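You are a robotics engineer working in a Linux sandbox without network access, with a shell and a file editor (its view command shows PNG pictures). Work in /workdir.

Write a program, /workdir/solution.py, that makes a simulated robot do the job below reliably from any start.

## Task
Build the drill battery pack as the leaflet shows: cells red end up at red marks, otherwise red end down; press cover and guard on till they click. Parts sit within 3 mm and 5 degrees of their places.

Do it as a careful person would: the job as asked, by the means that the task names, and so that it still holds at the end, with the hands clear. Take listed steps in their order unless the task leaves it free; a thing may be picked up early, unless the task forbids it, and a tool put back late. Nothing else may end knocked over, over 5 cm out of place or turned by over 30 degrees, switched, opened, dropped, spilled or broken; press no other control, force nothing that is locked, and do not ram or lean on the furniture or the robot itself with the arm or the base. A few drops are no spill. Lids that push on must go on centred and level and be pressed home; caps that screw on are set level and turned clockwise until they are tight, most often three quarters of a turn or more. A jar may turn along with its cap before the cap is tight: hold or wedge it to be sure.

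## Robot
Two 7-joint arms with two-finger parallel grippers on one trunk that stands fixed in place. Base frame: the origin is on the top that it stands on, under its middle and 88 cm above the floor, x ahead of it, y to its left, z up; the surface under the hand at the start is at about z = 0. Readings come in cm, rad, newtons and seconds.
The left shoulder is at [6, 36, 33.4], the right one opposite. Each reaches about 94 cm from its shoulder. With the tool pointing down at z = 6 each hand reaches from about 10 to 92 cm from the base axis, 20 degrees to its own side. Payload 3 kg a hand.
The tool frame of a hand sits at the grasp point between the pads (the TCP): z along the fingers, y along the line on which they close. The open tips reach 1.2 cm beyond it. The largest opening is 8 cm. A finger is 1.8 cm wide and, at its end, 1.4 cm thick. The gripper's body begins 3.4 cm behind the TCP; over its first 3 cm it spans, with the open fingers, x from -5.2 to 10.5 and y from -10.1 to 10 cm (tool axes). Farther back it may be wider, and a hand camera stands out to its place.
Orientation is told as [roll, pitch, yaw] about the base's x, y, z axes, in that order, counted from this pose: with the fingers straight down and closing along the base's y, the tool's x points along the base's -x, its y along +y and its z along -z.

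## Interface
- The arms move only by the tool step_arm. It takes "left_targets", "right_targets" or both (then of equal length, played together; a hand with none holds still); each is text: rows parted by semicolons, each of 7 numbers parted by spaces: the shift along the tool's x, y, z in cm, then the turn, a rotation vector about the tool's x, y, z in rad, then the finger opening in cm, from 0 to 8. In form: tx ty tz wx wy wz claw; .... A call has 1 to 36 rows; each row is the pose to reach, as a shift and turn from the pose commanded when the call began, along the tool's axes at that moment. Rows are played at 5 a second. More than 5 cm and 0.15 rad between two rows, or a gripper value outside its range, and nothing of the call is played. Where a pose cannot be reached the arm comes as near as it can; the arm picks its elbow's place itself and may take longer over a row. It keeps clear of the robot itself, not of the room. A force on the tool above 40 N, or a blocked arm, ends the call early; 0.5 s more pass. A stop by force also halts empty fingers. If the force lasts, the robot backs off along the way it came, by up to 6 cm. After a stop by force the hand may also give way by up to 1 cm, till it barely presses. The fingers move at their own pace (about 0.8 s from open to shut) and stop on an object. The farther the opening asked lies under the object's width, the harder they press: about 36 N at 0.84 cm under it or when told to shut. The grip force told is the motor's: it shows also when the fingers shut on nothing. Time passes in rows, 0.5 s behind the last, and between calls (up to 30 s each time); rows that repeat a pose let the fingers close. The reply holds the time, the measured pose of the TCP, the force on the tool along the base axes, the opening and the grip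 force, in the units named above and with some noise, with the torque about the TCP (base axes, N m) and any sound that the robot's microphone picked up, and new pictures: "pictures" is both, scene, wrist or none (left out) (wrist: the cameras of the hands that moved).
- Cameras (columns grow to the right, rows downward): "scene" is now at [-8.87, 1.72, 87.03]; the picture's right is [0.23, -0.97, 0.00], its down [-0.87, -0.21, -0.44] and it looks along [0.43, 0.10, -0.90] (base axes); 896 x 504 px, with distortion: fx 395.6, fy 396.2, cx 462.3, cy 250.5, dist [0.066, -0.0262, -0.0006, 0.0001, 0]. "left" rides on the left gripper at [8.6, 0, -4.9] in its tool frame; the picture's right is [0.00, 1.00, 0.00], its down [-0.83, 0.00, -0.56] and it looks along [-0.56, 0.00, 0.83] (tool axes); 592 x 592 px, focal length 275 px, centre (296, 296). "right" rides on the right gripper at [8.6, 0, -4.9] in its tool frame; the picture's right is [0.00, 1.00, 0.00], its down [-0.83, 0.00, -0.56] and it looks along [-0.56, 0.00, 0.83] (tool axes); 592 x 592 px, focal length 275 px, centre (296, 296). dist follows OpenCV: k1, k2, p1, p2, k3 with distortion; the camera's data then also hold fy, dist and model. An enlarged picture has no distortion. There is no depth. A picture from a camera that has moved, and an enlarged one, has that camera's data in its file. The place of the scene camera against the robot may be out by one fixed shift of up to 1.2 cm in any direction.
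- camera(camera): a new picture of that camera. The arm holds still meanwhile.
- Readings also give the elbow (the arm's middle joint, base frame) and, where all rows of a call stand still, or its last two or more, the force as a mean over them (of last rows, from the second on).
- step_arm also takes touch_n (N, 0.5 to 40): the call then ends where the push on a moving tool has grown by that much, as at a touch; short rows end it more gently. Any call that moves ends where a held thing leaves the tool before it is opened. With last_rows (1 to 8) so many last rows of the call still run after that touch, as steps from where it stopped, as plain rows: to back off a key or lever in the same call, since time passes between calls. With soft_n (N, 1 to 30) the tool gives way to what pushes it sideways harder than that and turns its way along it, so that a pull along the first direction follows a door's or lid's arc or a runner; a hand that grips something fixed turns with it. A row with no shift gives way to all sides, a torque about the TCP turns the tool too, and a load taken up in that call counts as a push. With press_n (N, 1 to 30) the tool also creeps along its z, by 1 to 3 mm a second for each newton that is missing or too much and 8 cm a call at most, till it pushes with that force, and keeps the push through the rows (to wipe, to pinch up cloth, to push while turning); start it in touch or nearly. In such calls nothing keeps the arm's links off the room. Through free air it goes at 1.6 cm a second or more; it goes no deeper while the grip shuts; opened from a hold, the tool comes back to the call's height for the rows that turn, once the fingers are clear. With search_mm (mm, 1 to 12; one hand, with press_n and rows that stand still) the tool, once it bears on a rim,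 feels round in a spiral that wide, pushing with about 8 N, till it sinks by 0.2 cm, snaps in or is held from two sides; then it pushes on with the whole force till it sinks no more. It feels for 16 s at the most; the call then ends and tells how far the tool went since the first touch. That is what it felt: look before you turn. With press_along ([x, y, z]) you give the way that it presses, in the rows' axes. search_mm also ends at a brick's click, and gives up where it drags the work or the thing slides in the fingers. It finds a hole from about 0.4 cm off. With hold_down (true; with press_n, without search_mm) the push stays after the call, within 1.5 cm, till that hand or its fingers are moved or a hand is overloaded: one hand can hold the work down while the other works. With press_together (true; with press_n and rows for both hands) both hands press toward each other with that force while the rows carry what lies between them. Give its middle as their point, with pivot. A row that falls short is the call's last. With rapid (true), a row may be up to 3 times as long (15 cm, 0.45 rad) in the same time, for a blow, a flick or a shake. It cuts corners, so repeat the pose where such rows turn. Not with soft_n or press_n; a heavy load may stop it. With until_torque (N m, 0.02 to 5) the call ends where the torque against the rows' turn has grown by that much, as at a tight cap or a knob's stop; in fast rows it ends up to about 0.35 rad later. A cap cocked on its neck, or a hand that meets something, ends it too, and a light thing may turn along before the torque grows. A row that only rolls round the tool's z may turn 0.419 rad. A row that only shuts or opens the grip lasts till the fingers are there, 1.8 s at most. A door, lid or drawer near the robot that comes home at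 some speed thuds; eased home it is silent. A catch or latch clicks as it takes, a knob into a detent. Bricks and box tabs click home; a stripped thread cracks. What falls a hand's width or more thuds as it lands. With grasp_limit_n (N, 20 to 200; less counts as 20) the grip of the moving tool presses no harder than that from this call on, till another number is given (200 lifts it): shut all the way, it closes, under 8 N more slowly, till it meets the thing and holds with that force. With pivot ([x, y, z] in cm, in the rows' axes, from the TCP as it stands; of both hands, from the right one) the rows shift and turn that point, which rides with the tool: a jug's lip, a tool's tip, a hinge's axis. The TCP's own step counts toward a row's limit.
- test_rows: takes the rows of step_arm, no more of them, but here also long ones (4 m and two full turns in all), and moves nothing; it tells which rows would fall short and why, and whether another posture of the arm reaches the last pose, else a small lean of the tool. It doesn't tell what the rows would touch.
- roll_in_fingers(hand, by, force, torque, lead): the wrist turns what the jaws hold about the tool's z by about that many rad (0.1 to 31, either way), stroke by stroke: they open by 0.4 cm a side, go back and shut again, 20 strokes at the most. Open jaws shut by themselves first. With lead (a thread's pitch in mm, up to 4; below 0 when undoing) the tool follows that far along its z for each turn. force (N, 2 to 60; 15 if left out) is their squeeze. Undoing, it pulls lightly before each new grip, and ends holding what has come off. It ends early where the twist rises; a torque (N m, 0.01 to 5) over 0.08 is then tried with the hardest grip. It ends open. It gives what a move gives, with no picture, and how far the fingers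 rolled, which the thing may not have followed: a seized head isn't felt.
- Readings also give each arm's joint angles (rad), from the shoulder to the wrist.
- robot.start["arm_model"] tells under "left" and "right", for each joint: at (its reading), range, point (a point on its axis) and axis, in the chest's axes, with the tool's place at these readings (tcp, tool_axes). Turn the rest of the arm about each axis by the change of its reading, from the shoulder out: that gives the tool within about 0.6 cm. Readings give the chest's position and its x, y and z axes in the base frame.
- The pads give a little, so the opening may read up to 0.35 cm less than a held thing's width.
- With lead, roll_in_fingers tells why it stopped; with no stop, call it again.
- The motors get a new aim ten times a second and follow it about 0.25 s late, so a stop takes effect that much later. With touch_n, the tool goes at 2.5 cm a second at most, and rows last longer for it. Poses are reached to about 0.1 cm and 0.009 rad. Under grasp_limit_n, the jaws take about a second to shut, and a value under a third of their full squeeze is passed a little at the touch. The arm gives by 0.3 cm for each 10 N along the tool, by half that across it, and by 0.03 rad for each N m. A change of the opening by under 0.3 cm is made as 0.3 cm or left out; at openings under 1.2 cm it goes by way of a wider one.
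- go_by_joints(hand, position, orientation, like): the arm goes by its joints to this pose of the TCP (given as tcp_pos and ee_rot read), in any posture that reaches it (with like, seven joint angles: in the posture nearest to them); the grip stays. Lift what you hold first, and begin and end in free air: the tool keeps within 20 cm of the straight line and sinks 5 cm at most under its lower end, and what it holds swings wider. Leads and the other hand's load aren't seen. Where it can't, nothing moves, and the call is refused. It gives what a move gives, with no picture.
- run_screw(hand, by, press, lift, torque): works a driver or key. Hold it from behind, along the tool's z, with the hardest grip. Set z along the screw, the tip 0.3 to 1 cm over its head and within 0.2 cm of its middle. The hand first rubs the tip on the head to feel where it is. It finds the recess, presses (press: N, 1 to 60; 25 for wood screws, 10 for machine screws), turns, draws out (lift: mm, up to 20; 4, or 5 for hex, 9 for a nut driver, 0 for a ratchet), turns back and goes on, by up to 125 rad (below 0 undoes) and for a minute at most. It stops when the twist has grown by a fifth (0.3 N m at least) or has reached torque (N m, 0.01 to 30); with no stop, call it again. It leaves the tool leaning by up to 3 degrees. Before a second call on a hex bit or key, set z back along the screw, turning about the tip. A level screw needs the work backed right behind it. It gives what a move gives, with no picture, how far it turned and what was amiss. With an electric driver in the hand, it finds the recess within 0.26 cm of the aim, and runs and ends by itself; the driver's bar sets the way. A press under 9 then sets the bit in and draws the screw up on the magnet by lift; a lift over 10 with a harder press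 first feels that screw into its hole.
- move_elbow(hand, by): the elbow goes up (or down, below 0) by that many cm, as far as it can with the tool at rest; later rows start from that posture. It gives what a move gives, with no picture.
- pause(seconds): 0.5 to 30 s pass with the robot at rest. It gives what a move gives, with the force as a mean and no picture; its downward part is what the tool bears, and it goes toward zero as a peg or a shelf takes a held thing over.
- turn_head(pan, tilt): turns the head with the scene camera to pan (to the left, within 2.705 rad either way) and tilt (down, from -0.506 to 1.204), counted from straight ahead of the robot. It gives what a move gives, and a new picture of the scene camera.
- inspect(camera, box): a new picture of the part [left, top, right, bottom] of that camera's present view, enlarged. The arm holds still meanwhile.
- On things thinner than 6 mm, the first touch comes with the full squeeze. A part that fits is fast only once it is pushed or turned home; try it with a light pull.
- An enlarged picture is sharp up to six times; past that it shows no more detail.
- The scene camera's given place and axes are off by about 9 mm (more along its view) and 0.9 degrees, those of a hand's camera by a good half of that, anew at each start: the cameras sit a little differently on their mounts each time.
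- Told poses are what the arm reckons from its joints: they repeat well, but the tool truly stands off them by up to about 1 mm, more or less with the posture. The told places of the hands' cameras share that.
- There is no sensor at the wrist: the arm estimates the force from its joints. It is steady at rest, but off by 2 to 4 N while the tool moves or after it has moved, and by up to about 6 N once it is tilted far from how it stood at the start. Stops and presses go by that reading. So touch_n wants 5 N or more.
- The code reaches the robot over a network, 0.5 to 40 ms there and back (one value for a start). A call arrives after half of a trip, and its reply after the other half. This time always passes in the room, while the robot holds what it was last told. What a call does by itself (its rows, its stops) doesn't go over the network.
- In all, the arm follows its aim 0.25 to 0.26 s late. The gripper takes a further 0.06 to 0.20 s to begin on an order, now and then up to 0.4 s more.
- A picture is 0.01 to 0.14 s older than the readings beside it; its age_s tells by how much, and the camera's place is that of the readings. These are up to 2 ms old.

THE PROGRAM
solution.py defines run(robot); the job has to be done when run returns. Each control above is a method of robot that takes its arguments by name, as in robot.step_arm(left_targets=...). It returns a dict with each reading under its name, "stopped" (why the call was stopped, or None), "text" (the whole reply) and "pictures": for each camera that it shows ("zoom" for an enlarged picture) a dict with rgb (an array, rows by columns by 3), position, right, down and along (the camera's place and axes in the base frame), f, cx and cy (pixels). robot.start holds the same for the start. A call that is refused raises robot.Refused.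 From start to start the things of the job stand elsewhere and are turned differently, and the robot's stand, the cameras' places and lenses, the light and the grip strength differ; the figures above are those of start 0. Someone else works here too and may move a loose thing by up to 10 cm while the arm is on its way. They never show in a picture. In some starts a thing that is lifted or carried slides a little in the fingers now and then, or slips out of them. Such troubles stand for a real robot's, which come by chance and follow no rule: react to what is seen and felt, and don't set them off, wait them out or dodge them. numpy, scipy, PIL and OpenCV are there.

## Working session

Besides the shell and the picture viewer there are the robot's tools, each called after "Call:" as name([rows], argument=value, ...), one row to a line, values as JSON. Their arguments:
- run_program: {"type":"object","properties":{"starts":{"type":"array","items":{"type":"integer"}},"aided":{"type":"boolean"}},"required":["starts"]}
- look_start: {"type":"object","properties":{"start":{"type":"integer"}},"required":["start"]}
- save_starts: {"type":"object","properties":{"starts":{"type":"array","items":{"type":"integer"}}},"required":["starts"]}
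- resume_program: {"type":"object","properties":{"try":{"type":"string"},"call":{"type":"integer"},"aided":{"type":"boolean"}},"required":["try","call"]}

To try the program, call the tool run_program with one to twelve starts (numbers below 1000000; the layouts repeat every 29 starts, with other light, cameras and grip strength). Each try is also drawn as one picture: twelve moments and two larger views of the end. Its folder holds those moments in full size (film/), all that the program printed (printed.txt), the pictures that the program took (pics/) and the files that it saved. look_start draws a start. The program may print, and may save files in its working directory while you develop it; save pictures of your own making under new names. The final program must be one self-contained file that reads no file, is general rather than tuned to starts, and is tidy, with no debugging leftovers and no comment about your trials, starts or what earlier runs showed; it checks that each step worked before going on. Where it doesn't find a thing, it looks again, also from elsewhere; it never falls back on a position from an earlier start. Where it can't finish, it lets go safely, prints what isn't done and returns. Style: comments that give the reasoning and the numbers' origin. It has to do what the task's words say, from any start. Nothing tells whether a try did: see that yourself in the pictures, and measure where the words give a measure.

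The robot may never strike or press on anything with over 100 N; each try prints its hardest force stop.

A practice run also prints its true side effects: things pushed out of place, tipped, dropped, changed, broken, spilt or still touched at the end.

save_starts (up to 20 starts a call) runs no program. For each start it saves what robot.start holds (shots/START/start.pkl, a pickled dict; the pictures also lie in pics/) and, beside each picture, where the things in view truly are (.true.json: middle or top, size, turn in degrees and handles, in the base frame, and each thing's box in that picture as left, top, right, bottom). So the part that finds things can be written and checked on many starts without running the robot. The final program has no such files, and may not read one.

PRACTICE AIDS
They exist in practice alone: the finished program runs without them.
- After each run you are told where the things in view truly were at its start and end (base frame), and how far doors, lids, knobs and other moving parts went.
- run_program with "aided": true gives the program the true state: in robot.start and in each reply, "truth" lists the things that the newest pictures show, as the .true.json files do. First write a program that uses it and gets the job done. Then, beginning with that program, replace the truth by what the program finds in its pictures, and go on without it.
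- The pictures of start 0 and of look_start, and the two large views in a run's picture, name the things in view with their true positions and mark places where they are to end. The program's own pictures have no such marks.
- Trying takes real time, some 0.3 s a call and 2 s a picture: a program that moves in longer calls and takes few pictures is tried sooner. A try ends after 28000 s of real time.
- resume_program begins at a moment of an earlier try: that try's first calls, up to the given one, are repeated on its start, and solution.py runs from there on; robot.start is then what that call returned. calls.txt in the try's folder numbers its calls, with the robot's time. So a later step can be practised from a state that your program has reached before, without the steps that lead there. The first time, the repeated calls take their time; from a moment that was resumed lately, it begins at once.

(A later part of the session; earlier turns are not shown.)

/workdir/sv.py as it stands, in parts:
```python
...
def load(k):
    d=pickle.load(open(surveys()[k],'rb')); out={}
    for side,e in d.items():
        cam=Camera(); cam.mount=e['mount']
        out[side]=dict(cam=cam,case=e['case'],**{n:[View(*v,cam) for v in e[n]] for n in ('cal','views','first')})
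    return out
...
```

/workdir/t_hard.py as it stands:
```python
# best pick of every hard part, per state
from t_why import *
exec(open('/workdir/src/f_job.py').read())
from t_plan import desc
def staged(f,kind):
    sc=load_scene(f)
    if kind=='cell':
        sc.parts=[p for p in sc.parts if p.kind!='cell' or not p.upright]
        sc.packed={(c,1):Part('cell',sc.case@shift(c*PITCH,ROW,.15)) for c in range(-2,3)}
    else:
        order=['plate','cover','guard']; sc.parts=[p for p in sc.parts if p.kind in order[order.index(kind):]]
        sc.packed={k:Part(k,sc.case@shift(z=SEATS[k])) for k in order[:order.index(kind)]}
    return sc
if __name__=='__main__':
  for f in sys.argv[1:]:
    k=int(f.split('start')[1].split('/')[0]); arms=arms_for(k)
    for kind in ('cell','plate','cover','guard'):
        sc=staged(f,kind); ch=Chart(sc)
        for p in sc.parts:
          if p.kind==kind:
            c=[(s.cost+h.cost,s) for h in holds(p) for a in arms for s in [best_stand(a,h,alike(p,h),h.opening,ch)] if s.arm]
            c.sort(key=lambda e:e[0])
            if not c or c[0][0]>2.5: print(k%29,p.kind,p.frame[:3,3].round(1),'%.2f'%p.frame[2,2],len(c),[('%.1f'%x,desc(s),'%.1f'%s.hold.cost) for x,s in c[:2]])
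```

```bash
cd /workdir && for s in 136 124; do echo == $s; grep -v '^  #' runs/026_start$s/log.txt | cut -c1-260; done
```

```text
== 136
 cal left [27.823 12.997  3.295] -1.5690188576828654 [-0.615  0.026 -0.186  0.007 -0.001  0.01 ]
 cal right [27.754 12.976  3.311] -1.5680758773558745 [-0.493 -0.058 -0.479 -0.001  0.007 -0.005]
 found True [('co', 37.4, -9.2, 1.0), ('pl', 21.6, -9.8, 1.0), ('gu', 44.2, 14.9, 0.97), ('ce', 32.2, 44.8, 1.0), ('ce', 29.2, 35.7, 1.0), ('ce', 32.3, 24.0, -1.0), ('ce', 32.2, 39.5, -1.0), ('ce', 37.2, 49.0, 1.0), ('ce', 38.4, 34.4, -1.0), ('ce', 32.3, 29.2,
STEP (-2, 1) after call 40 cpu 14
 route 0.5 cell [32.3 24.   3.1] [ 0.  0. -1.] r c0.1 tilt0.00 yaw44 gap 1.4 -> r c0.4 tilt0.00 yaw0
  refit 0.59 [-0.064  0.047 -0.003] [0.    0.    0.016]
  held 0.90 (2) [ 0.099 -0.004 -0.067] [-0.002 -0.012  0.   ]
  lowered 0.12 [ 0.057  0.021 -0.117 -0.    -0.     0.003]
STEP (-1, 1) after call 53 cpu 15
 route 0.4 cell [32.3 29.2  3.1] [-0. -0.  1.] r c0.1 tilt0.00 yaw0 gap 1.4 -> r c0.3 tilt0.00 yaw-90
  refit 0.93 [-0.045  0.084  0.01 ] [-0.    -0.001  0.006]
  held 0.98 (2) [ 0.126 -0.005 -0.104] [ 0.002 -0.003 -0.   ]
  lowered 1.91 [ 0.018 -0.004 -1.914  0.003 -0.003 -0.003]
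  pushed None part z 0.25 [-0.15, -0.12, 0.0]
STEP (0, 1) after call 67 cpu 16
 route 0.2 cell [38.4 29.2  3.1] [ 0. -0. -1.] r c0.1 tilt0.00 yaw76 gap 1.4 -> r c0.1 tilt0.00 yaw90
  refit 0.89 [-0.008  0.041  0.006] [ 0.001  0.    -0.01 ]
  held 0.96 (2) [ 0.206  0.009 -0.102] [-0.009 -0.007 -0.   ]
  lowered 2.03 [ 0.041 -0.038 -2.032 -0.    -0.    -0.003]
  pushed None part z 0.24 [-0.05, 0.07, 0.01]
STEP (1, 1) after call 81 cpu 16
 route 0.2 cell [29.2 35.7  3. ] [0. 0. 1.] r c0.1 tilt0.00 yaw90 gap 1.4 -> r c0.1 tilt0.00 yaw90
  go_by_joints REFUSED it found no way there; nothing moved right [29.2 35.7 16. ] [0.   0.   1.58] [ 1.3  0.8 -0.   1.2  0.   1.1 -0.3]
  go_by_joints REFUSED it found no way there; nothing moved right [29.2 35.7 22. ] [0.   0.   1.58] [ 1.3  0.8 -0.   1.2  0.   1.2 -0.3]
  refit 0.95 [-0.006 -0.001  0.013] [-0.001 -0.001  0.011]
  held 0.97 (2) [ 0.09   0.013 -0.117] [-0.01  -0.004  0.   ]
  lowered 2.01 [-0.006  0.01  -2.007 -0.005 -0.002 -0.001]
  pushed None part z 0.23 [0.1, -0.14, -0.1]
STEP (2, 1) after call 97 cpu 17
 route 1.1 cell [38.4 34.4  3.1] [-0.  0. -1.] r c0.2 tilt0.00 yaw89 gap 1.4 -> r c0.9 tilt0.00 yaw90
  refit 0.93 [-0.004  0.02   0.007] [ 0.001 -0.     0.007]
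  held 0.97 (2) [ 0.136 -0.005 -0.117] [ 0.    -0.006 -0.   ]
  lowered 1.99 [ 0.036  0.034 -1.987  0.    -0.001 -0.001]
  pushed None part z 0.24 [-0.07, -0.21, -0.02]
STEP (-2, -1) after call 111 cpu 18
 route 2.6 cell [32.2 44.8  3. ] [ 0. -0.  1.] r c0.9 tilt0.45 yaw-120 gap 1.4 -> r c0.8 tilt0.45 yaw-180
  go_by_joints REFUSED it found no way there; nothing moved right [32.2 44.8 16. ] [-0.    0.45 -2.1 ] [ 1.3  1.  -0.   1.1 -0.2  0.6 -2.8]
  go_by_joints REFUSED it found no way there; nothing moved right [32.2 44.8 22. ] [-0.    0.45 -2.1 ] [ 1.3  0.9 -0.1  1.1 -0.1  0.7 -2.8]
  go_by_joints REFUSED it found no way there; nothing moved right [32.2 44.8 30. ] [-0.    0.45 -2.1 ] [ 1.3  0.8 -0.   1.  -0.1  0.8 -2.8]
  go_by_joints REFUSED it found no way there; nothing moved right [32.2 44.8 22. ] [-0.    0.45 -2.1 ] [ 1.3  0.9 -0.1  1.1 -0.1  0.7 -2.8]
  go_by_joints REFUSED it found no way there; nothing moved right [32.2 44.8 30. ] [-0.    0.45 -2.1 ] [ 1.3  0.8 -0.   1.  -0.1  0.8 -2.8]
 TROUBLE the right hand has no clear way
STEP (-2, -1) after call 114 cpu 19
 route 3.8 cell [32.2 44.8  3. ] [ 0. -0.  1.] r c2.1 tilt0.45 yaw-90 gap 1.4 -> r c0.9 tilt0.45 yaw-180
  refit 0.81 [-0.047  0.014  0.01 ] [-0.     0.001  0.002]
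  go_by_joints REFUSED it found no way there; nothing moved right [25.7 18.3 30. ] [-0.    0.45 -3.14] [ 1.4  0.1 -0.1  2.1 -0.6  0.9 -1.5]
  held 0.97 (2) [ 0.215 -0.015 -0.086] [ 0.003 -0.004  0.002]
  lowered 0.16 [ 0.098 -0.04  -0.129  0.002 -0.002 -0.002]
STEP (-1, -1) after call 127 cpu 22
 route 1.2 cell [32.2 39.5  3. ] [-0. -0. -1.] r c0.1 tilt0.25 yaw-135 gap 1.4 -> r c0.8 tilt0.25 yaw-90
  go_by_joints REFUSED it found no way there; nothing moved right [32.2 39.5 16. ] [-0.    0.25 -2.36] [ 1.2  0.9  0.   1.2 -0.2  0.8 -2.6]
  go_by_joints REFUSED it found no way there; nothing moved right [32.2 39.5 22. ] [-0.    0.25 -2.36] [ 1.3  0.8 -0.   1.2 -0.1  0.9 -2.6]
  refit 0.94 [-0.002  0.051  0.007] [-0.    -0.001  0.003]
  go_by_joints REFUSED it found no way there; nothing moved right [25.7 15.6 16. ] [-0.    0.25 -1.57] [ 0.5  0.3  0.7  2.4 -0.2  0.3 -3.4]
  held 0.91 (2) [ 0.181 -0.015 -0.165] [-0.001 -0.011 -0.   ]
  lowered 0.16 [ 0.109 -0.004 -0.137 -0.    -0.001  0.004]
STEP (0, -1) after call 143 cpu 23
 route 2.8 cell [37.2 49.   2.2] [ 0. -0.  1.] l c0.6 tilt0.00 yaw-15 gap 1.4 -> l c2.2 tilt0.00 yaw90
  refit 0.97 [-0.014  0.09   0.011] [-0.002  0.     0.01 ]
  held 0.89 (2) [ 0.026 -0.007 -0.036] [-0.001 -0.008 -0.   ]
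  lowered 0.01 [-0.058 -0.001 -0.011 -0.001 -0.003  0.004]
STEP (1, -1) after call 158 cpu 23
 route 8.1 cell [46.2 40.9  1.1] [ 1.    0.02 -0.  ] l c1.8 tilt0.00 yaw158 gap 2.6 -> r c0.8 tilt0.00 yaw-90
  refit 0.99 [0.061 0.069 0.014] [-0.007 -0.    -0.   ]
 TROUBLE the left hand has no clear way
 TROUBLE the left hand has no clear way
 TROUBLE the left hand has no clear way
 TROUBLE the left hand has no clear way
 TROUBLE the left hand has no clear way
 TROUBLE the hands cannot meet
 ASIDE
 TROUBLE the left hand has no room to set the cell down
 ASIDE
 TROUBLE the left hand has no room to set the cell down
 ASIDE
 TROUBLE the left hand has no room to set the cell down
 ASIDE
 TROUBLE the left hand has no room to set the cell down
 ASIDE
 TROUBLE the left hand has no room to set the cell down
  lowered 0.30 [ 0.067  0.042 -0.3    0.004 -0.002 -0.   ]
END cpu 26
== 124
 cal left [27.838  8.026  3.278] -1.570586411642496 [-0.22   0.233  0.513 -0.004 -0.    -0.002]
 cal right [27.823  8.024  3.311] -1.5700600405989602 [-0.478 -0.463 -0.191  0.005  0.006 -0.005]
 found True [('co', 37.4, -14.2, 1.0), ('pl', 22.2, -16.4, 1.0), ('gu', 27.8, -3.5, 0.97), ('ce', 38.9, 44.2, 1.0), ('ce', 32.3, 34.6, -1.0), ('ce', 32.3, 24.2, 1.0), ('ce', 28.9, 46.5, -0.0), ('ce', 28.5, 26.4, 1.0), ('ce', 46.6, 36.7, -0.0), ('ce', 37.4, 13.
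STEP (-2, 1) after call 39 cpu 14
 route 0.5 cell [32.3 19.   3. ] [-0.  0. -1.] r c0.1 tilt0.00 yaw30 gap 1.4 -> r c0.4 tilt0.00 yaw0
  refit 0.68 [-0.025 -0.008  0.003] [0.    0.    0.002]
  held 0.89 (2) [ 0.097 -0.033 -0.098] [-0.004 -0.01   0.   ]
  lowered 1.98 [ 0.06  -0.002 -1.978  0.001 -0.005 -0.002]
  pushed None part z 0.25 [-0.26, -0.1, -0.04]
STEP (-1, 1) after call 53 cpu 15
 route 0.3 cell [37.4 13.2  3.1] [ 0. -0.  1.] r c0.1 tilt0.00 yaw-1 gap 1.4 -> r c0.2 tilt0.00 yaw90
  refit 0.93 [-0.032 -0.017  0.015] [-0.     0.    -0.006]
  held 0.94 (2) [ 0.155 -0.039 -0.124] [-0.001 -0.003  0.   ]
  lowered 0.10 [ 0.033  0.018 -0.104  0.001 -0.001  0.002]
STEP (0, 1) after call 66 cpu 16
 route 0.4 cell [38.5 24.2  3. ] [-0.  0. -1.] r c0.1 tilt0.00 yaw-105 gap 1.4 -> r c0.3 tilt0.00 yaw-90
  refit 0.83 [-0.044 -0.015  0.008] [-0.001 -0.     0.003]
  held 0.93 (2) [ 0.18  -0.044 -0.148] [ 0.004 -0.003 -0.   ]
  lowered 0.11 [ 0.069 -0.022 -0.108  0.001 -0.    -0.001]
STEP (1, 1) after call 79 cpu 16
 route 0.6 cell [32.3 24.2  3.1] [-0. -0.  1.] r c0.3 tilt0.00 yaw121 gap 1.4 -> r c0.3 tilt0.00 yaw-90
  refit 0.88 [-0.031  0.024  0.01 ] [0.    0.001 0.008]
  held 0.98 (2) [ 0.129 -0.029 -0.066] [-0.004 -0.007  0.   ]
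  lowered 1.94 [ 0.046 -0.049 -1.936 -0.002  0.002  0.005]
  pushed None part z 0.24 [-0.09, 0.37, 0.03]
STEP (2, 1) after call 93 cpu 17
 route 1.0 cell [38.5 29.4  3.1] [-0.  0. -1.] r c0.1 tilt0.00 yaw91 gap 1.4 -> r c0.9 tilt0.00 yaw90
  refit 0.93 [0.014 0.05  0.006] [ 0.001 -0.     0.009]
  held 0.99 (2) [ 0.213 -0.039 -0.082] [ 0.001 -0.011 -0.   ]
  lowered 0.10 [ 0.024 -0.031 -0.104  0.001 -0.002  0.002]
STEP (-2, -1) after call 106 cpu 17
 route 0.6 cell [28.5 26.4  3.1] [-0. -0.  1.] r c0.1 tilt0.00 yaw105 gap 1.4 -> r c0.5 tilt0.00 yaw0
  go_by_joints REFUSED it found no way there; nothing moved right [28.5 26.4 16. ] [-0.   -0.    1.83] [ 1.2  0.5 -0.   1.8  0.   0.8 -0.6]
  refit 0.00 [0. 0. 0.] [0. 0. 0.]
 TROUBLE the cell is not where it was
  cells [0.0, 0.0, 0.74, 0.0, 0.0, 0.0, 0.0, 0.94, 0.0, 0.0, 0.95, 0.0, 0.0, 0.0, 0.0, 0.94, 0.0, 0.0, 0.93, 0.0] 0
 found False [('co', 37.5, -14.2, 1.0), ('pl', 22.2, -16.4, 1.0), ('gu', 27.8, -3.6, 1.0), ('ce', 46.6, 36.7, 0.0), ('ce', 24.0, 31.7, 1.0), ('ce', 38.9, 44.2, 1.0), ('ce', 32.3, 34.6, -1.0)]
 found True [('co', 37.5, -14.2, 1.0), ('pl', 22.3, -16.4, 1.0), ('gu', 27.8, -3.5, 0.98), ('ce', 38.9, 44.2, 1.0), ('ce', 24.0, 31.7, 1.0), ('ce', 46.6, 36.7, -0.0), ('ce', 28.9, 46.5, 0.0), ('ce', 32.3, 34.6, -1.0)]
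STEP (-2, -1) after call 134 cpu 24
 route 0.8 cell [24.  31.7  3.1] [ 0. -0.  1.] r c0.4 tilt0.00 yaw44 gap 1.4 -> r c0.4 tilt0.00 yaw0
  go_by_joints REFUSED it found no way there; nothing moved right [24.  31.7 16. ] [ 0.   -0.    0.77] [ 1.2  0.7  0.1  1.6 -0.1  0.9  0.6]
  go_by_joints REFUSED it found no way there; nothing moved right [24.  31.7 22. ] [ 0.   -0.    0.77] [ 1.3  0.6  0.   1.5 -0.   1.   0.6]
  go_by_joints REFUSED it found no way there; nothing moved right [24.  31.7 30. ] [ 0.   -0.    0.77] [ 1.3  0.5  0.   1.4 -0.   1.2  0.6]
 TROUBLE the right hand did not get above the cell
STEP (-2, -1) after call 139 cpu 25
 route 0.9 cell [24.  31.7  3.1] [ 0. -0.  1.] r c0.5 tilt0.00 yaw134 gap 1.4 -> r c0.4 tilt0.00 yaw0
  go_by_joints REFUSED it found no way there; nothing moved right [24.  31.7 30. ] [-0.   -0.    2.34] [ 1.2  0.5  0.1  1.4 -0.   1.2 -1. ]
 TROUBLE the right hand did not get above the cell
STEP (-2, -1) after call 142 cpu 25
 route 0.8 cell [24.  31.7  3.1] [ 0. -0.  1.] r c0.4 tilt0.00 yaw164 gap 1.4 -> r c0.4 tilt0.00 yaw-180
  go_by_joints REFUSED it found no way there; nothing moved right [24.  31.7 16. ] [-0.   -0.    2.87] [ 1.3  0.7  0.1  1.6 -0.   0.9 -1.5]
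  go_by_joints REFUSED it found no way there; nothing moved right [24.  31.7 22. ] [-0.   -0.    2.87] [ 1.3  0.6  0.1  1.5 -0.   1.  -1.5]
 TROUBLE the right hand did not get above the cell
STEP (-2, -1) after call 144 cpu 25
 route 0.8 cell [24.  31.7  3.1] [ 0. -0.  1.] r c0.4 tilt0.00 yaw-166 gap 1.4 -> r c0.4 tilt0.00 yaw-180
 TROUBLE the right hand did not get above the cell
STEP (-2, -1) after call 147 cpu 25
 route 0.8 cell [24.  31.7  3.1] [ 0. -0.  1.] r c0.4 tilt0.00 yaw-136 gap 1.4 -> r c0.4 tilt0.00 yaw-180
 TROUBLE the right hand did not get above the cell
END cpu 26
```

```bash
cd /workdir && sed -n '/after call 134/,$p' runs/026_start124/log.txt | cut -c1-330 | head -40; echo ======; sed -n '/after call 202/,/after call 231/p' runs/026_start118/log.txt | cut -c1-300 | head -30; echo =====; sed -n '/after call 259/,/cells/p' runs/026_start118/log.txt | cut -c1-400; sed -n '/after call 318/,/cells/p' runs/026_start118/log.txt | cut -c1-400
```

```text
STEP (-2, -1) after call 134 cpu 24
 route 0.8 cell [24.  31.7  3.1] [ 0. -0.  1.] r c0.4 tilt0.00 yaw44 gap 1.4 -> r c0.4 tilt0.00 yaw0
  #135 215.9 go_b l [27.99 55.84 47.98] o8.00 F [0.3, -1.9, -0.4] q [-0.7 -0.8 -0.   2.4  0.   1.6 -0.7]  
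  #136 219.0 go_b r [ 34.04 -16.19  37.96] o3.57 F [0.4, -0.9, 0.7] q [ 0.6 -0.7 -0.   2.6 -0.   1.2  0.6]  
  go_by_joints REFUSED it found no way there; nothing moved right [24.  31.7 16. ] [ 0.   -0.    0.77] [ 1.2  0.7  0.1  1.6 -0.1  0.9  0.6]
  go_by_joints REFUSED it found no way there; nothing moved right [24.  31.7 22. ] [ 0.   -0.    0.77] [ 1.3  0.6  0.   1.5 -0.   1.   0.6]
  go_by_joints REFUSED it found no way there; nothing moved right [24.  31.7 30. ] [ 0.   -0.    0.77] [ 1.3  0.5  0.   1.4 -0.   1.2  0.6]
  #137 219.9 step r [ 33.99 -16.2   40.  ] o3.57 F [2.1, 2.9, -0.1] q [ 0.6 -0.7 -0.   2.5 -0.   1.3  0.6]  
  #138 222.9 go_b r [23.92 31.74 40.  ] o3.57 F [1.7, 0.7, 0.0] q [ 1.2  0.5  0.1  1.2 -0.1  1.4  0.6]  
  #139 224.1 step r [23.94 31.67 32.87] o3.57 F [0.4, 1.8, -0.3] q [ 1.2  0.5  0.1  1.4 -0.   1.3  0.6]  right hand out of reach, approached as far as the arm can: row 3 (row 3: the arm would meet the other arm; short by 1.7 cm and 0.0 rad)
 TROUBLE the right hand did not get above the cell
STEP (-2, -1) after call 139 cpu 25
 route 0.9 cell [24.  31.7  3.1] [ 0. -0.  1.] r c0.5 tilt0.00 yaw134 gap 1.4 -> r c0.4 tilt0.00 yaw0
  go_by_joints REFUSED it found no way there; nothing moved right [24.  31.7 30. ] [-0.   -0.    2.34] [ 1.2  0.5  0.1  1.4 -0.   1.2 -1. ]
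  #140 225.3 step r [23.92 31.66 39.99] o3.57 F [0.1, 1.5, -0.7] q [ 1.2  0.5  0.1  1.2 -0.   1.4  0.6]  
  #141 228.2 go_b r [23.95 31.73 39.99] o3.57 F [0.8, 1.4, -2.1] q [ 1.2  0.5  0.1  1.2 -0.   1.4 -1. ]  
  #142 229.2 step r [23.96 31.68 34.7 ] o3.57 F [0.8, 2.6, 0.4] q [ 1.2  0.5  0.1  1.4 -0.   1.3 -1. ]  right hand out of reach, approached as far as the arm can: row 2 (row 2: the arm would meet the other arm; short by 0.6 cm and 0.0 rad)
 TROUBLE the right hand did not get above the cell
STEP (-2, -1) after call 142 cpu 25
 route 0.8 cell [24.  31.7  3.1] [ 0. -0.  1.] r c0.4 tilt0.00 yaw164 gap 1.4 -> r c0.4 tilt0.00 yaw-180
  go_by_joints REFUSED it found no way there; nothing moved right [24.  31.7 16. ] [-0.   -0.    2.87] [ 1.3  0.7  0.1  1.6 -0.   0.9 -1.5]
  go_by_joints REFUSED it found no way there; nothing moved right [24.  31.7 22. ] [-0.   -0.    2.87] [ 1.3  0.6  0.1  1.5 -0.   1.  -1.5]
  #143 230.9 go_b r [23.9  31.72 30.02] o3.57 F [2.7, 2.0, 0.3] q [ 1.2  0.5  0.1  1.4 -0.1  1.2 -1.5]  
  #144 234.7 step r [23.92 31.74 17.87] o3.57 F [1.2, 1.2, 1.4] q [ 0.4  1.4  1.6  1.5 -1.4  1.6 -1. ]  right hand out of reach, approached as far as the arm can: row 5 (row 5: the arm would meet the other arm; short by 1.9 cm and 0.0 rad)
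 TROUBLE the right hand did not get above the cell
STEP (-2, -1) after call 144 cpu 25
 route 0.8 cell [24.  31.7  3.1] [ 0. -0.  1.] r c0.4 tilt0.00 yaw-166 gap 1.4 -> r c0.4 tilt0.00 yaw-180
  #145 236.6 step r [23.96 31.67 40.1 ] o3.57 F [1.5, 1.5, -1.2] q [ 0.6  1.2  1.7  1.1 -1.3  1.9 -1.1]  
  #146 240.1 go_b r [23.93 31.7  40.08] o3.57 F [1.1, 1.0, -2.0] q [ 1.2  0.5  0.2  1.2 -0.1  1.4 -2. ]  
  #147 244.3 step r [23.94 31.68 18.32] o3.57 F [0.3, 0.1, -0.6] q [ 0.4  1.3  1.5  1.5 -1.3  1.5 -1.5]  right hand out of reach, approached as far as the arm can: row 8 (row 8: the arm would meet the other arm; short by 2.0 cm and 0.0 rad)
 TROUBLE the right hand did not get above the cell
STEP (-2, -1) after call 147 cpu 25
 route 0.8 cell [24.  31.7  3.1] [ 0. -0.  1.] r c0.4 tilt0.00 yaw-136 gap 1.4 -> r c0.4 tilt0.00 yaw-180
  #148 246.4 step r [23.9  31.6  40.03] o3.57 F [0.3, 1.5, -1.2] q [ 0.6  1.1  1.7  1.1 -1.2  1.8 -1.6]  
  #149 249.6 go_b r [23.96 31.69 40.02] o3.57 F [2.6, -0.9, 0.8] q [ 1.2  0.5  0.1  1.2 -0.1  1.4 -2.6]  
  #150 253.8 step r [23.91 31.72 18.38] o3.57 F [2.4, 1.3, -0.5] q [ 0.4  1.3  1.5  1.5 -1.3  1.5 -2. ]  right hand out of reach, approached as far as the arm can: row 8 (row 8: the arm would meet the other arm; short by 2.0 cm and 0.0 rad)
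 TROUBLE the right hand did not get above the cell
  #151 255.1 step r [23.93 31.68 30.04] o3.57 F [1.5, 1.6, -1.1] q [ 0.5  1.2  1.6  1.4 -1.2  1.6 -2.1]  
  #152 259.4 go_b r [ 33.95 -16.19  38.03] o3.57 F [0.1, 2.0, -0.8] q [ 0.6 -0.7 -0.   2.6 -0.   1.2  0.6]  
  #153 262.4 go_b r [ 27.97 -55.81  48.02] o3.57 F [2.6, 1.1, -0.4] q [-0.7 -0.8  0.   2.4  0.   1.6 -0.7]  
======
STEP (1, -1) after call 202 cpu 32
 route 5.2 cell [30.7 32.9  2.4] [-0.96 -0.27  0.01] r c0.7 tilt0.16 yaw16 gap 1.4 -> l c1.9 tilt0.00 yaw-90
  go_by_joints REFUSED it found no way there; nothing moved right [29.4 32.6 16. ] [-0.08 -0.14  0.28] [ 1.3  0.7  0.   1.4 -0.2  1.   1.1]
  #203 392.0 step r [25.73 13.06 22.02] o2.83 F [2.2, -1.9, -0.2] q [ 0.6  0.1  0.6  2.3 -0.   0.7 -3.5]  
  go_by_joints REFUSED it found no way there; nothing moved right [29.4 32.6 22. ] [-0.08 -0.14  0.28] [ 1.3  0.7 -0.   1.4 -0.2  1.1  1.1]
  #204 393.1 step r [25.73 13.09 30.02] o2.83 F [-1.0, -1.0, 0.0] q [ 0.5 -0.1  0.6  2.2  0.1  0.9 -3.6]  
  #205 400.1 go_b r [29.37 32.63 29.98] o2.83 F [1.2, -2.2, 1.8] q [ 1.2  0.6  0.   1.3 -0.2  1.2  1.1]  
  #206 403.8 step r [29.47 32.65 18.41] o3.64 F [-0.1, -1.7, 2.3] q [ 0.5  1.4  1.5  1.3 -1.5  1.6  1.5]  right hand out of reach, approached as far as the arm can: row 5 (row 5: the arm would meet the other arm; short by 1.6 cm and 0.0 rad)
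 TROUBLE the right hand did not get above the cell
STEP (1, -1) after call 206 cpu 32
 route 8.1 cell [30.7 32.9  2.4] [-0.96 -0.27  0.01] r c0.6 tilt0.14 yaw-7 gap 2.6 -> l c1.9 tilt0.00 yaw-90
  #207 408.0 step r [29.4  32.6  39.42] o3.64 F [1.1, -2.0, 1.1] q [ 0.6  1.1  1.6  1.  -1.3  1.9  1.4]  right hand out of reach, approached as far as the arm can: row 6 (row 6: the arm would meet the other arm; short by 0.6 cm and 0.0 rad)
 TROUBLE the right hand was stopped on its way up
STEP (1, -1) after call 207 cpu 35
 route 8.9 cell [30.7 32.9  2.4] [-0.96 -0.27  0.01] r c1.7 tilt0.44 yaw13 gap 1.4 -> l c1.9 tilt0.00 yaw-90
  #208 413.7 step r [29.41 32.63 39.51] o3.64 F [2.7, -2.0, 0.8] q [ 0.7  1.1  1.6  1.  -1.3  1.9  1.4]  right hand out of reach, approached as far as the arm can: row 1 (row 1: the arm would meet the other arm; short by 0.5 cm and 0.0 rad)
 TROUBLE the right hand was stopped on its way up
STEP (1, -1) after call 208 cpu 40
 route 9.2 cell [30.7 32.9  2.4] [-0.96 -0.27  0.01] r c0.6 tilt0.01 yaw38 gap 2.6 -> l c1.9 tilt0.00 yaw-90
  #209 423.8 go_b r [29.76 32.26 29.99] o3.64 F [1.5, -1.4, -0.4] q [ 1.3  0.6 -0.   1.3  0.   1.3  0.6]  
  #210 427.0 step r [29.8  32.26  9.03] o4.84 F [1.3, -1.1, 2.8] q [ 0.8  1.   0.6  1.4 -0.6  1.   0.9]  
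  #211 camera
  refit 0.93 [-0.052 -0.089  0.018] [-0.008  0.001  0.   ]
  #213 430.4 step r [29.72 32.15  3.12] o4.84 F [0.7, -1.6, 1.1] q [ 0.8  1.1  0.6  1.4 -0.6  0.9  0.9] {'touch_n': 8} 
  #214 431.7 step r [29.73 32.15  3.12] o2.11 F [0.7, -1.6, 1.3] q [ 0.8  1.1  0.6  1.4 -0.6  0.9  0.9]  
  #215 433.4 step r [29.77 32.12 15.98] o2.11 F [0.6, -0.6, 0.4] q [ 0.8  0.8  0.6  1.4 -0.5  1.1  0.8]  
  #216 436.1 go_b r [37.49 -1.12 30.41] o2.11 F [4.7, -1.5, 0.4] q [ 0.7 -0.3  0.2  2.6 -1.1  0.6  0.2]  
  #217 439.2 go_b l [37.99  8.42 30.01] o3.61 F [1.8, -1.0, 1.4] q [ 0.2 -0.2  0.1  2.8  1.8  1.5 -0.3]  
  #218 439.9 step r [37.5  -1.11 30.44] o2.11 F [2.8, -2.9, 1.0] q [ 0.7 -0.3  0.2  2.6 -1.1  0.6  0.2]  
  #219 440.9 step l [38.03  6.39 29.99] o3.61 F [0.7, -2.1, 1.1] q [ 0.2 -0.2  0.1  2.8  1.8  1.4 -0.3]  
=====
STEP plate after call 259 cpu 50
 route 2.2 plate [22.2 -9.1  0.8] [0. 0. 1.] r c2.2 tilt0.00 yaw-74 gap 1.4 -> r c0.0 tilt0.00 yaw0
  #260 529.4 go_b r [19.76 -9.85 22.05] o2.83 F [1.1, -2.9, 0.2] q [ 1.9 -1.  -1.   2.9 -0.9  1.1 -3.3]  
  #261 531.5 step r [19.67 -9.85  9.35] o4.04 F [0.9, -1.8, 0.7] q [ 2.1 -0.3 -1.3  3.  -0.8  0.3 -3.3]  
  #262 camera
  refit 0.88 [-0.137 -0.05   0.038] [0.003 0.004 0.002]
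  #263 test_rows right hand would fall short: row 2 (row 2: the arm would meet the robot's body; short by 3.6 cm and 0.0 rad; another posture of the arm reaches the last pose)
 TROUBLE there is no room to take the plate this way
  #264 533.6 step r [19.7  -9.88 30.01] o4.04 F [1.7, -2.6, 1.7] q [ 1.8 -1.  -0.7  2.8 -0.6  1.3 -3.4]  
  #265 539.8 go_b r [33.81 12.94 29.96] o4.04 F [-0.9, 0.3, -0.8] q [ 1.   0.3 -0.1  1.8  0.5  1.5  0.7]  
  #266 inspect
  cells [0.0, 0.94, 0.53, 0.0, 0.6, 0.0, 0.0, 0.94, 0.0, 0.94, 0.69, 0.0, 0.65, 0.0, 0.08, 0.94, 0.0, 0.94, 0.63, 0.0] 0
STEP plate after call 318 cpu 68
 route 2.2 plate [22.1 -9.2  0.8] [0. 0. 1.] r c2.1 tilt0.00 yaw16 gap 1.4 -> r c0.1 tilt0.00 yaw90
  #319 637.7 go_b r [19.6  -9.88 22.05] o4.04 F [0.5, -0.8, 0.4] q [ 1.1 -0.7 -0.1  3.  -0.1  0.8  0.8]  
  #320 639.5 step r [19.61 -9.98  9.3 ] o3.64 F [-1.0, -2.3, 0.1] q [ 1.7 -0.2 -0.8  3.  -0.4  0.2  1.1]  
  #321 camera
  refit 0.93 [ 0.066 -0.027  0.023] [-0.     0.002  0.003]
  #322 test_rows right hand would fall short: row 2 (row 2: joint 4 at its end (1 is at the shoulder); short by 3.6 cm and 0.0 rad; another posture of the arm reaches the last pose)
 TROUBLE there is no room to take the plate this way
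  #323 641.5 step r [19.56 -9.97 29.98] o3.64 F [0.9, -0.4, 2.7] q [ 1.6 -0.9 -0.5  2.8 -0.4  1.2  1.2]  
  #324 644.2 go_b r [33.78 13.02 30.01] o3.64 F [2.1, -0.7, -0.6] q [ 1.   0.3 -0.1  1.8  0.5  1.5  0.7]  
  #325 inspect
  cells [0.0, 0.94, 0.52, 0.0, 0.61, 0.0, 0.0, 0.94, 0.0, 0.94, 0.7, 0.0, 0.66, 0.0, 0.01, 0.94, 0.0, 0.94, 0.65, 0.0] 0
```

```bash
cd /workdir && sed -n '/after call 233/,/after call 309/p' runs/026_start119/log.txt | grep -v 'camera$' | cut -c1-280 | grep -v 'go_b' ; ls runs/026_start119 runs/026_start119/pics | tr '\n' ' ' | cut -c1-2500
```

```text
STEP guard after call 233 cpu 28
 route 11.0 guard [44.3 13.8  0.6] [0.27 0.02 0.96] r c3.2 tilt0.35 yaw3 gap 8 -> r c0.3 tilt0.35 yaw-0
  #235 436.2 step r [44.36 14.91  8.18] o7.98 F [-1.0, -0.7, -0.3] q [ 1.   0.6 -0.1  2.  -0.6  0.4  1.5]  
  refit 0.91 [-0.026 -0.007  0.017] [-0.011 -0.011 -0.017]
  #238 438.9 step r [44.46 14.94  4.33] o7.98 F [1.9, 0.5, 0.7] q [ 1.   0.7 -0.1  2.  -0.7  0.4  1.5] {'touch_n': 8} stopped in row 5 (right hand): the force on the tool changed by as much as was asked; the commanded pose now lies on the row's line, as far along as the tool got
 TROUBLE the right hand touched something on its way to the guard
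  #239 441.4 step r [44.18 14.79 39.97] o7.98 F [0.0, -1.4, -1.3] q [ 0.9  0.1  0.1  1.8 -0.3  1.   1.1]  
 found True [('gu', 44.3, 13.8, 0.97)]
STEP guard after call 249 cpu 34
 route 11.1 guard [44.3 13.8  0.6] [0.26 0.   0.97] l c3.2 tilt0.35 yaw2 gap 8 -> l c0.4 tilt0.35 yaw-0
  #253 472.1 step l [44.47 14.84  8.24] o8.00 F [0.8, -1.9, 1.2] q [ 0.3  0.2  0.1  2.6 -1.5  0.2  1.9]  
  refit 0.88 [ 0.045 -0.005 -0.044] [-0.002 -0.     0.003]
  #256 474.9 step l [44.45 14.82  4.11] o8.00 F [0.5, -2.7, 2.7] q [-0.2  0.4  0.6  2.5 -1.8  0.3  2. ] {'touch_n': 8} stopped in row 6 (left hand): the force on the tool changed by as much as was asked; the commanded pose now lies on the row's line, as far along as the tool got
 TROUBLE the left hand touched something on its way to the guard
  #257 477.1 step l [43.92 14.88 30.05] o8.00 F [0.7, -2.4, 0.7] q [ 0.2 -0.5  0.4  2.7 -0.   0.6  0.6]  
 found True [('gu', 44.3, 13.8, 0.97)]
 found True [('gu', 44.3, 13.8, 0.96)]
STEP guard after call 279 cpu 45
 route 11.7 guard [44.3 13.8  0.6] [0.26 0.02 0.96] r c1.9 tilt0.45 yaw-20 gap 8 -> r c0.6 tilt0.45 yaw-0
  #283 531.0 step r [44.89 14.91  8.6 ] o7.98 F [-0.6, -0.3, -0.6] q [ 1.3  0.6 -0.3  1.9 -0.5  0.6  1.8]  
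  refit 0.89 [-0.01   0.004  0.001] [-0.008 -0.008 -0.007]
  #286 534.3 step r [44.91 14.89  2.61] o7.98 F [-0.7, -1.8, -0.1] q [ 1.3  0.8 -0.3  1.9 -0.5  0.5  1.9] {'touch_n': 8} 
  #287 535.6 step r [44.91 14.89  2.6 ] o4.38 F [-0.7, -1.7, -0.1] q [ 1.3  0.8 -0.3  1.9 -0.5  0.5  1.9]  
 ASIDE
  #288 536.8 step r [44.89 14.87 13.28] o0.00 F [-0.3, -0.4, -1.4] q [ 1.3  0.5 -0.3  1.9 -0.5  0.7  1.8]  stopped in row 3 (right hand): the held thing left the tool; the commanded pose is now the measured one
 TROUBLE the guard slipped out of the right hand
  #289 538.3 step r [44.88 14.83 30.03] o0.00 F [-1.1, -0.4, -0.7] q [ 1.3  0.3 -0.3  1.9 -0.4  1.   1.6]  
 found True [('gu', 63.2, 19.0, 0.87)]
 found False []
STEP guard after call 309 cpu 62
runs/026_start119: calls.txt film film.png held211.pkl held227.pkl log.txt pics printed.txt solution.py state040.pkl state198.pkl state215.pkl state233.pkl state249.pkl state279.pkl state309.pkl state331.pkl state353.pkl views040.pkl views249.pkl views269.pkl views279.pkl views299.pkl views309.pkl views321.pkl views331.pkl views343.pkl views353.pkl  runs/026_start119/pics: 000_left.json 000_left.png 000_right.json 000_right.png 000_scene.json 000_scene.png 007_left.json 007_left.png 009_zoom.json 009_zoom.png 012_zoom.json 012_zoom.png 014_zoom.json 014_zoom.png 017_left.json 017_left.png 019_left.json 019_left.png 022_left.json 022_left.png 024_left.json 024_left.png 029_right.json 029_right.png 031_zoom.json 031_zoom.png 034_zoom.json 034_zoom.png 036_zoom.json 036_zoom.png 039_right.json 039_right.png 041_right.json 041_right.png 043_right.json 043_right.png 046_right.json 046_right.png 048_right.json 048_right.png 052_right.json 052_right.png 060_zoom.json 060_zoom.png 068_right.json 068_right.png 076_zoom.json 076_zoom.png 086_right.json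 086_right.png 094_zoom.json 094_zoom.png 102_right.json 102_right.png 110_zoom.json 110_zoom.png 119_right.json 119_right.png 127_zoom.json 127_zoom.png 137_right.json 137_right.png 147_zoom.json 147_zoom.png 157_right.json 157_right.png 165_zoom.json 165_zoom.png 171_right.json 171_right.png 179_zoom.json 179_zoom.png 189_left.json 189_left.png 199_zoom.json 199_zoom.png 208_zoom.json 208_zoom.png 223_right.json 223_right.png 237_zoom.json 237_zoom.png 243_zoom.json 243_zoom.png 250_left.json 250_left.png 258_zoom.json 258_zoom.png 262_left.json 262_left.png 267_right.json 267_right.png 275_zoom.json 275_zoom.png 285_right.json 285_right.png 290_right.json 290_right.png 292_right.json 292_right.png 294_right.json 294_right.png 297_right.json 297_right.png 299_right.json 299_right.png 304_left.json 304_left.png 312_right.json 312_right.png 314_right.json 314_right.png 316_right.json 316_right.png 318_right.json 318_right.png 320_right.json 320_right.png 325_left.json 325_left.png 327_left.json 327_left.png 329_left.json 329_left.png 331_left.json 331_left.png 336_right.json 336_right.png 344_right.json 344_right.png 346_right.json 346_right.png 348_right.json 348_right.png 350_right.json 350_right.png 352_right.json 352_right.png 357_left.json 357_left.png 359_left.json 359_left.png 361_left.json 361_left.png 363_left.json 363_left.png 368_right.json 368_right.png 370_right.json 370_right.png 372_right.json 372_right.
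```

```bash
cd /workdir && cat t_blk.py; cat mont.py; python - <<'E'
import pickle,numpy as np
np.set_printoptions(linewidth=250,precision=1,suppress=True)
for f in ('233','279'):
    st=pickle.load(open('runs/026_start119/state%s.pkl'%f,'rb'))
    o=st['others']
    xs=np.arange(44,50.1,0.45); ys=np.arange(7.5,20,0.6)
    print('    ',ys)
    for x in xs: print('%.1f'%x,np.array([o[int(round((x-4)/.15)),int(round((y+46)/.15))] for y in ys]))
E
grep -n 'inspect\|camera' runs/026_start119/calls.txt | sed -n '38,50p' | cut -c1-120; ls runs/026_start119/pics | tail -70 | grep png | tr '\n' ' '
```

```text
# t_blk.py K kind x y [stage]: nearest misses
from t_hard import *
def blk(k,kind,near=None,stage=None,n=12):
    arms=arms_for(k); sc=staged(f'tmp/st/start{k}/state.pkl',stage or kind); ch=Chart(sc)
    p=min([p for p in sc.parts if p.kind==kind],key=lambda p:0 if near is None else length(p.frame[:2,3]-near)); print(k%29,p.frame[:3,3].round(2),p.frame[:3,2].round(2))
    out=[]
    for h in holds(p):
        T=np.array(alike(p,h))@inverse(h.frame); FP=finger_points(h.opening); F=apply_all(T,FP); P=apply_all(T,HAND_POINTS)
        g=P[...,2]-ch.layers[0][ch.index(P)]; fg=F[...,2]-ch.layers[0][ch.index(F)]
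        fr,hr=ch.room(F,0),ch.room(P)
        for i in range(len(T)):
            j,jf=g[i].argmin(),fg[i].argmin()
            out.append((min(fr[i],hr[i])+min(g[i,j]-.22,fg[i,jf]-.1,0)-.01*h.cost-.01*((g[i]<.22).sum()+(fg[i]<.1).sum()),h,T[i],fr[i],hr[i],g[i,j],fg[i,jf],HAND_POINTS[j],P[i,j],F[i,jf],(g[i]<.22).sum(),(fg[i]<.1).sum()))
    out.sort(key=lambda e:-e[0]); last=None
    for s,h,t,fr,hr,g,fg,hp,P,F,ng,nf in out:
        if last is not None and abs(t-last).max()<1e-3: continue
        last=t; n-=1
        st=[None if q is None else (round(float(a.strain(q[None])[0]),1),int(ch.room(a.link_points(q[None]))[0])) for a in arms for q in [a.posture(t)]]
        print('gap%.1f c%.1f'%(h.gap,h.cost),t[:3,3].round(1),'z',t[:3,2].round(2),'yaw%.0f'%np.degrees(np.arctan2(-t[1,0],-t[0,0])),'f%d %.2f'%(fr,fg),F.round(1) if fr<1 else '','h%d %.2f'%(hr,g),hp.round(1),P.round(1),st)
        if n==0: break
if __name__=='__main__':
    a=sys.argv; blk(int(a[1]),a[2],(float(a[3]),float(a[4])),*a[5:])
import sys
from PIL import Image
def mont(files,out,cols=3,size=None):
    ims=[Image.open(f).convert('RGB') if isinstance(f,str) else Image.fromarray(f) for f in files]
    if size: ims=[i.resize((size,int(size*i.size[1]/i.size[0])),Image.LANCZOS) for i in ims]
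    w=max(i.size[0] for i in ims);h=max(i.size[1] for i in ims)
    W=Image.new('RGB',(w*min(cols,len(ims)),h*((len(ims)+cols-1)//cols)))
    for i,m in enumerate(ims): W.paste(m,((i%cols)*w,(i//cols)*h))
    W.save(out)
if __name__=='__main__': mont(sys.argv[3:],'/workdir/tmp/a.png',int(sys.argv[1]),int(sys.argv[2]) or None)
     [ 7.5  8.1  8.7  9.3  9.9 10.5 11.1 11.7 12.3 12.9 13.5 14.1 14.7 15.3 15.9 16.5 17.1 17.7 18.3 18.9 19.5]
44.0 [0. 0. 0. 0. 0. 0. 0. 0. 0. 0. 0. 0. 0. 0. 0. 0. 0. 0. 0. 0. 0.]
44.5 [0. 0. 0. 0. 0. 0. 0. 0. 0. 0. 0. 0. 0. 0. 0. 0. 0. 0. 0. 0. 0.]
44.9 [0. 0. 0. 0. 0. 0. 0. 0. 0. 0. 0. 0. 0. 0. 0. 0. 0. 0. 0. 0. 0.]
45.4 [0. 0. 0. 0. 0. 0. 0. 0. 0. 0. 0. 0. 0. 0. 0. 0. 0. 0. 0. 0. 0.]
45.8 [0. 0. 0. 0. 0. 0. 0. 0. 0. 0. 0. 0. 0. 0. 0. 0. 0. 0. 0. 0. 0.]
46.3 [0. 0. 0. 0. 0. 0. 0. 0. 0. 0. 0. 0. 0. 0. 0. 0. 0. 0. 0. 0. 0.]
46.7 [0. 0. 0. 0. 0. 0. 0. 0. 0. 0. 0. 0. 7. 7. 6. 0. 0. 0. 0. 0. 0.]
47.2 [0.  0.  0.  0.  0.  5.5 5.5 0.  0.  0.  0.  6.8 7.5 7.5 6.  0.  0.  0.  0.  0.  0. ]
47.6 [0.  0.  0.  0.  0.  5.5 5.5 0.  0.  0.  0.  6.8 7.5 7.5 6.  0.  0.  0.  0.  0.  0. ]
48.1 [0.  0.  5.2 5.2 5.2 5.5 5.5 0.  0.  0.  0.  0.  0.  0.  0.  0.  0.  0.  0.  0.  0. ]
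48.5 [15.  15.  15.  12.  12.  18.  18.  18.  16.  15.  13.  12.   8.2  8.   6.5  0.   0.   0.   0.   0.   0. ]
49.0 [17.  17.  15.  12.  12.  18.  18.  18.  16.  15.  13.  12.  11.  11.  11.  11.  11.  11.  11.  11.   9.5]
49.4 [17. 18. 18. 18. 17. 33. 33. 33. 33. 33. 18. 18. 18. 18. 17. 16. 15. 14. 14. 13. 12.]
49.9 [17. 18. 18. 18. 17. 33. 33. 33. 33. 33. 18. 33. 33. 33. 18. 17. 16. 15. 14. 13. 12.]
     [ 7.5  8.1  8.7  9.3  9.9 10.5 11.1 11.7 12.3 12.9 13.5 14.1 14.7 15.3 15.9 16.5 17.1 17.7 18.3 18.9 19.5]
44.0 [0. 0. 0. 0. 0. 0. 0. 0. 0. 0. 0. 0. 0. 0. 0. 0. 0. 0. 0. 0. 0.]
44.5 [0. 0. 0. 0. 0. 0. 0. 0. 0. 0. 0. 0. 0. 0. 0. 0. 0. 0. 0. 0. 0.]
44.9 [0. 0. 0. 0. 0. 0. 0. 0. 0. 0. 0. 0. 0. 0. 0. 0. 0. 0. 0. 0. 0.]
45.4 [0. 0. 0. 0. 0. 0. 0. 0. 0. 0. 0. 0. 0. 0. 0. 0. 0. 0. 0. 0. 0.]
45.8 [0. 0. 0. 0. 0. 0. 0. 0. 0. 0. 0. 0. 0. 0. 0. 0. 0. 0. 0. 0. 0.]
46.3 [0. 0. 0. 0. 0. 0. 0. 0. 0. 0. 0. 0. 0. 0. 0. 0. 0. 0. 0. 0. 0.]
46.7 [0. 0. 0. 0. 0. 0. 0. 0. 0. 0. 0. 0. 0. 0. 0. 0. 0. 0. 0. 0. 0.]
47.2 [0.  0.  0.  0.  0.  0.  0.  0.  0.  0.  0.  6.8 7.5 7.5 0.  0.  0.  0.  0.  0.  0. ]
47.6 [0.  0.  0.  0.  0.  0.  0.  0.  0.  0.  0.  6.8 7.5 7.5 0.  0.  0.  0.  0.  0.  0. ]
48.1 [0. 0. 0. 0. 0. 0. 0. 0. 0. 0. 0. 0. 0. 0. 0. 0. 0. 0. 0. 0. 0.]
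48.5 [15.  15.  15.  12.   0.  18.  18.  18.  16.  15.  13.  12.   6.2  0.   0.   0.   0.   0.   0.   0.   0. ]
49.0 [17.  17.  15.  12.  12.  18.  18.  18.  16.  15.  13.  12.  11.  11.  11.  11.  11.  11.  11.  11.   9.5]
49.4 [17. 18. 18. 18. 17. 33. 33. 33. 33. 18. 18. 18. 18. 18. 17. 16. 15. 14. 14. 13. 12.]
49.9 [17. 18. 18. 18. 17. 33. 33. 33. 33. 18. 18. 33. 33. 33. 18. 17. 16. 15. 14. 13. 12.]
192:192 348.0 s inspect
198:198 358.3 s inspect
204:204 373.4 s camera
211:211 384.7 s inspect
215:215 390.9 s camera
220:220 403.2 s camera
227:227 415.8 s inspect
236:236 436.2 s camera
241:241 446.3 s camera
243:243 448.5 s camera
245:245 450.1 s camera
247:247 454.3 s camera
249:249 456.4 s camera
316_right.png 318_right.png 320_right.png 325_left.png 327_left.png 329_left.png 331_left.png 336_right.png 344_right.png 346_right.png 348_right.png 350_right.png 352_right.png 357_left.png 359_left.png 361_left.png 363_left.png 368_right.png 370_right.png 372_right.png 374_right.png 376_right.png 380_left.png 382_left.png 385_left.png 387_left.png 391_right.png 393_right.png 395_right.png 397_right.png 399_right.png 404_left.png 406_left.png 408_left.png 410_left.png 
```

```bash
cd /workdir && cat t_carve.py; cat t_hard.py | head -40; python mont.py 3 520 runs/026_start119/pics/336_right.png runs/026_start119/pics/029_right.png runs/026_start119/pics/039_right.png
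```

```text
from t_why import *
for f in sorted(glob.glob('tmp/st/*/state.pkl')):
    k=int(f.split('start')[1].split('/')[0]); st=pickle.load(open(f,'rb'))
    vs=[unpk(e) for e in pickle.load(open(sorted(glob.glob(f'/workdir/runs/02*_start{k}/views*.pkl'))[0],'rb'))]
    sc=Scene(st['arms'][0]['case']); sc.parts=[Part(*p) for p in st['parts']]
    for v in vs: 
        a=min(st['arms'],key=lambda a:np.abs(a['mount']-v.camera.mount).sum()); v.camera.mount=a['mount']
    sc.carve(vs); st['others']=sc.others; st['free']=np.packbits(sc.free); pickle.dump(st,open(f,'wb'))
# best pick of every hard part, per state
from t_why import *
exec(open('/workdir/src/f_job.py').read())
from t_plan import desc
def staged(f,kind):
    sc=load_scene(f)
    if kind=='cell':
        sc.parts=[p for p in sc.parts if p.kind!='cell' or not p.upright]
        sc.packed={(c,1):Part('cell',sc.case@shift(c*PITCH,ROW,.15)) for c in range(-2,3)}
    else:
        order=['plate','cover','guard']; sc.parts=[p for p in sc.parts if p.kind in order[order.index(kind):]]
        sc.packed={k:Part(k,sc.case@shift(z=SEATS[k])) for k in order[:order.index(kind)]}
    return sc
if __name__=='__main__':
  for f in sys.argv[1:]:
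    k=int(f.split('start')[1].split('/')[0]); arms=arms_for(k)
    for kind in ('cell','plate','cover','guard'):
        sc=staged(f,kind); ch=Chart(sc)
        for p in sc.parts:
          if p.kind==kind:
            c=[(s.cost+h.cost,s) for h in holds(p) for a in arms for s in [best_stand(a,h,alike(p,h),h.opening,ch)] if s.arm]
            c.sort(key=lambda e:e[0])
            if not c or c[0][0]>2.5: print(k%29,p.kind,p.frame[:3,3].round(1),'%.2f'%p.frame[2,2],len(c),[('%.1f'%x,desc(s),'%.1f'%s.hold.cost) for x,s in c[:2]])
```

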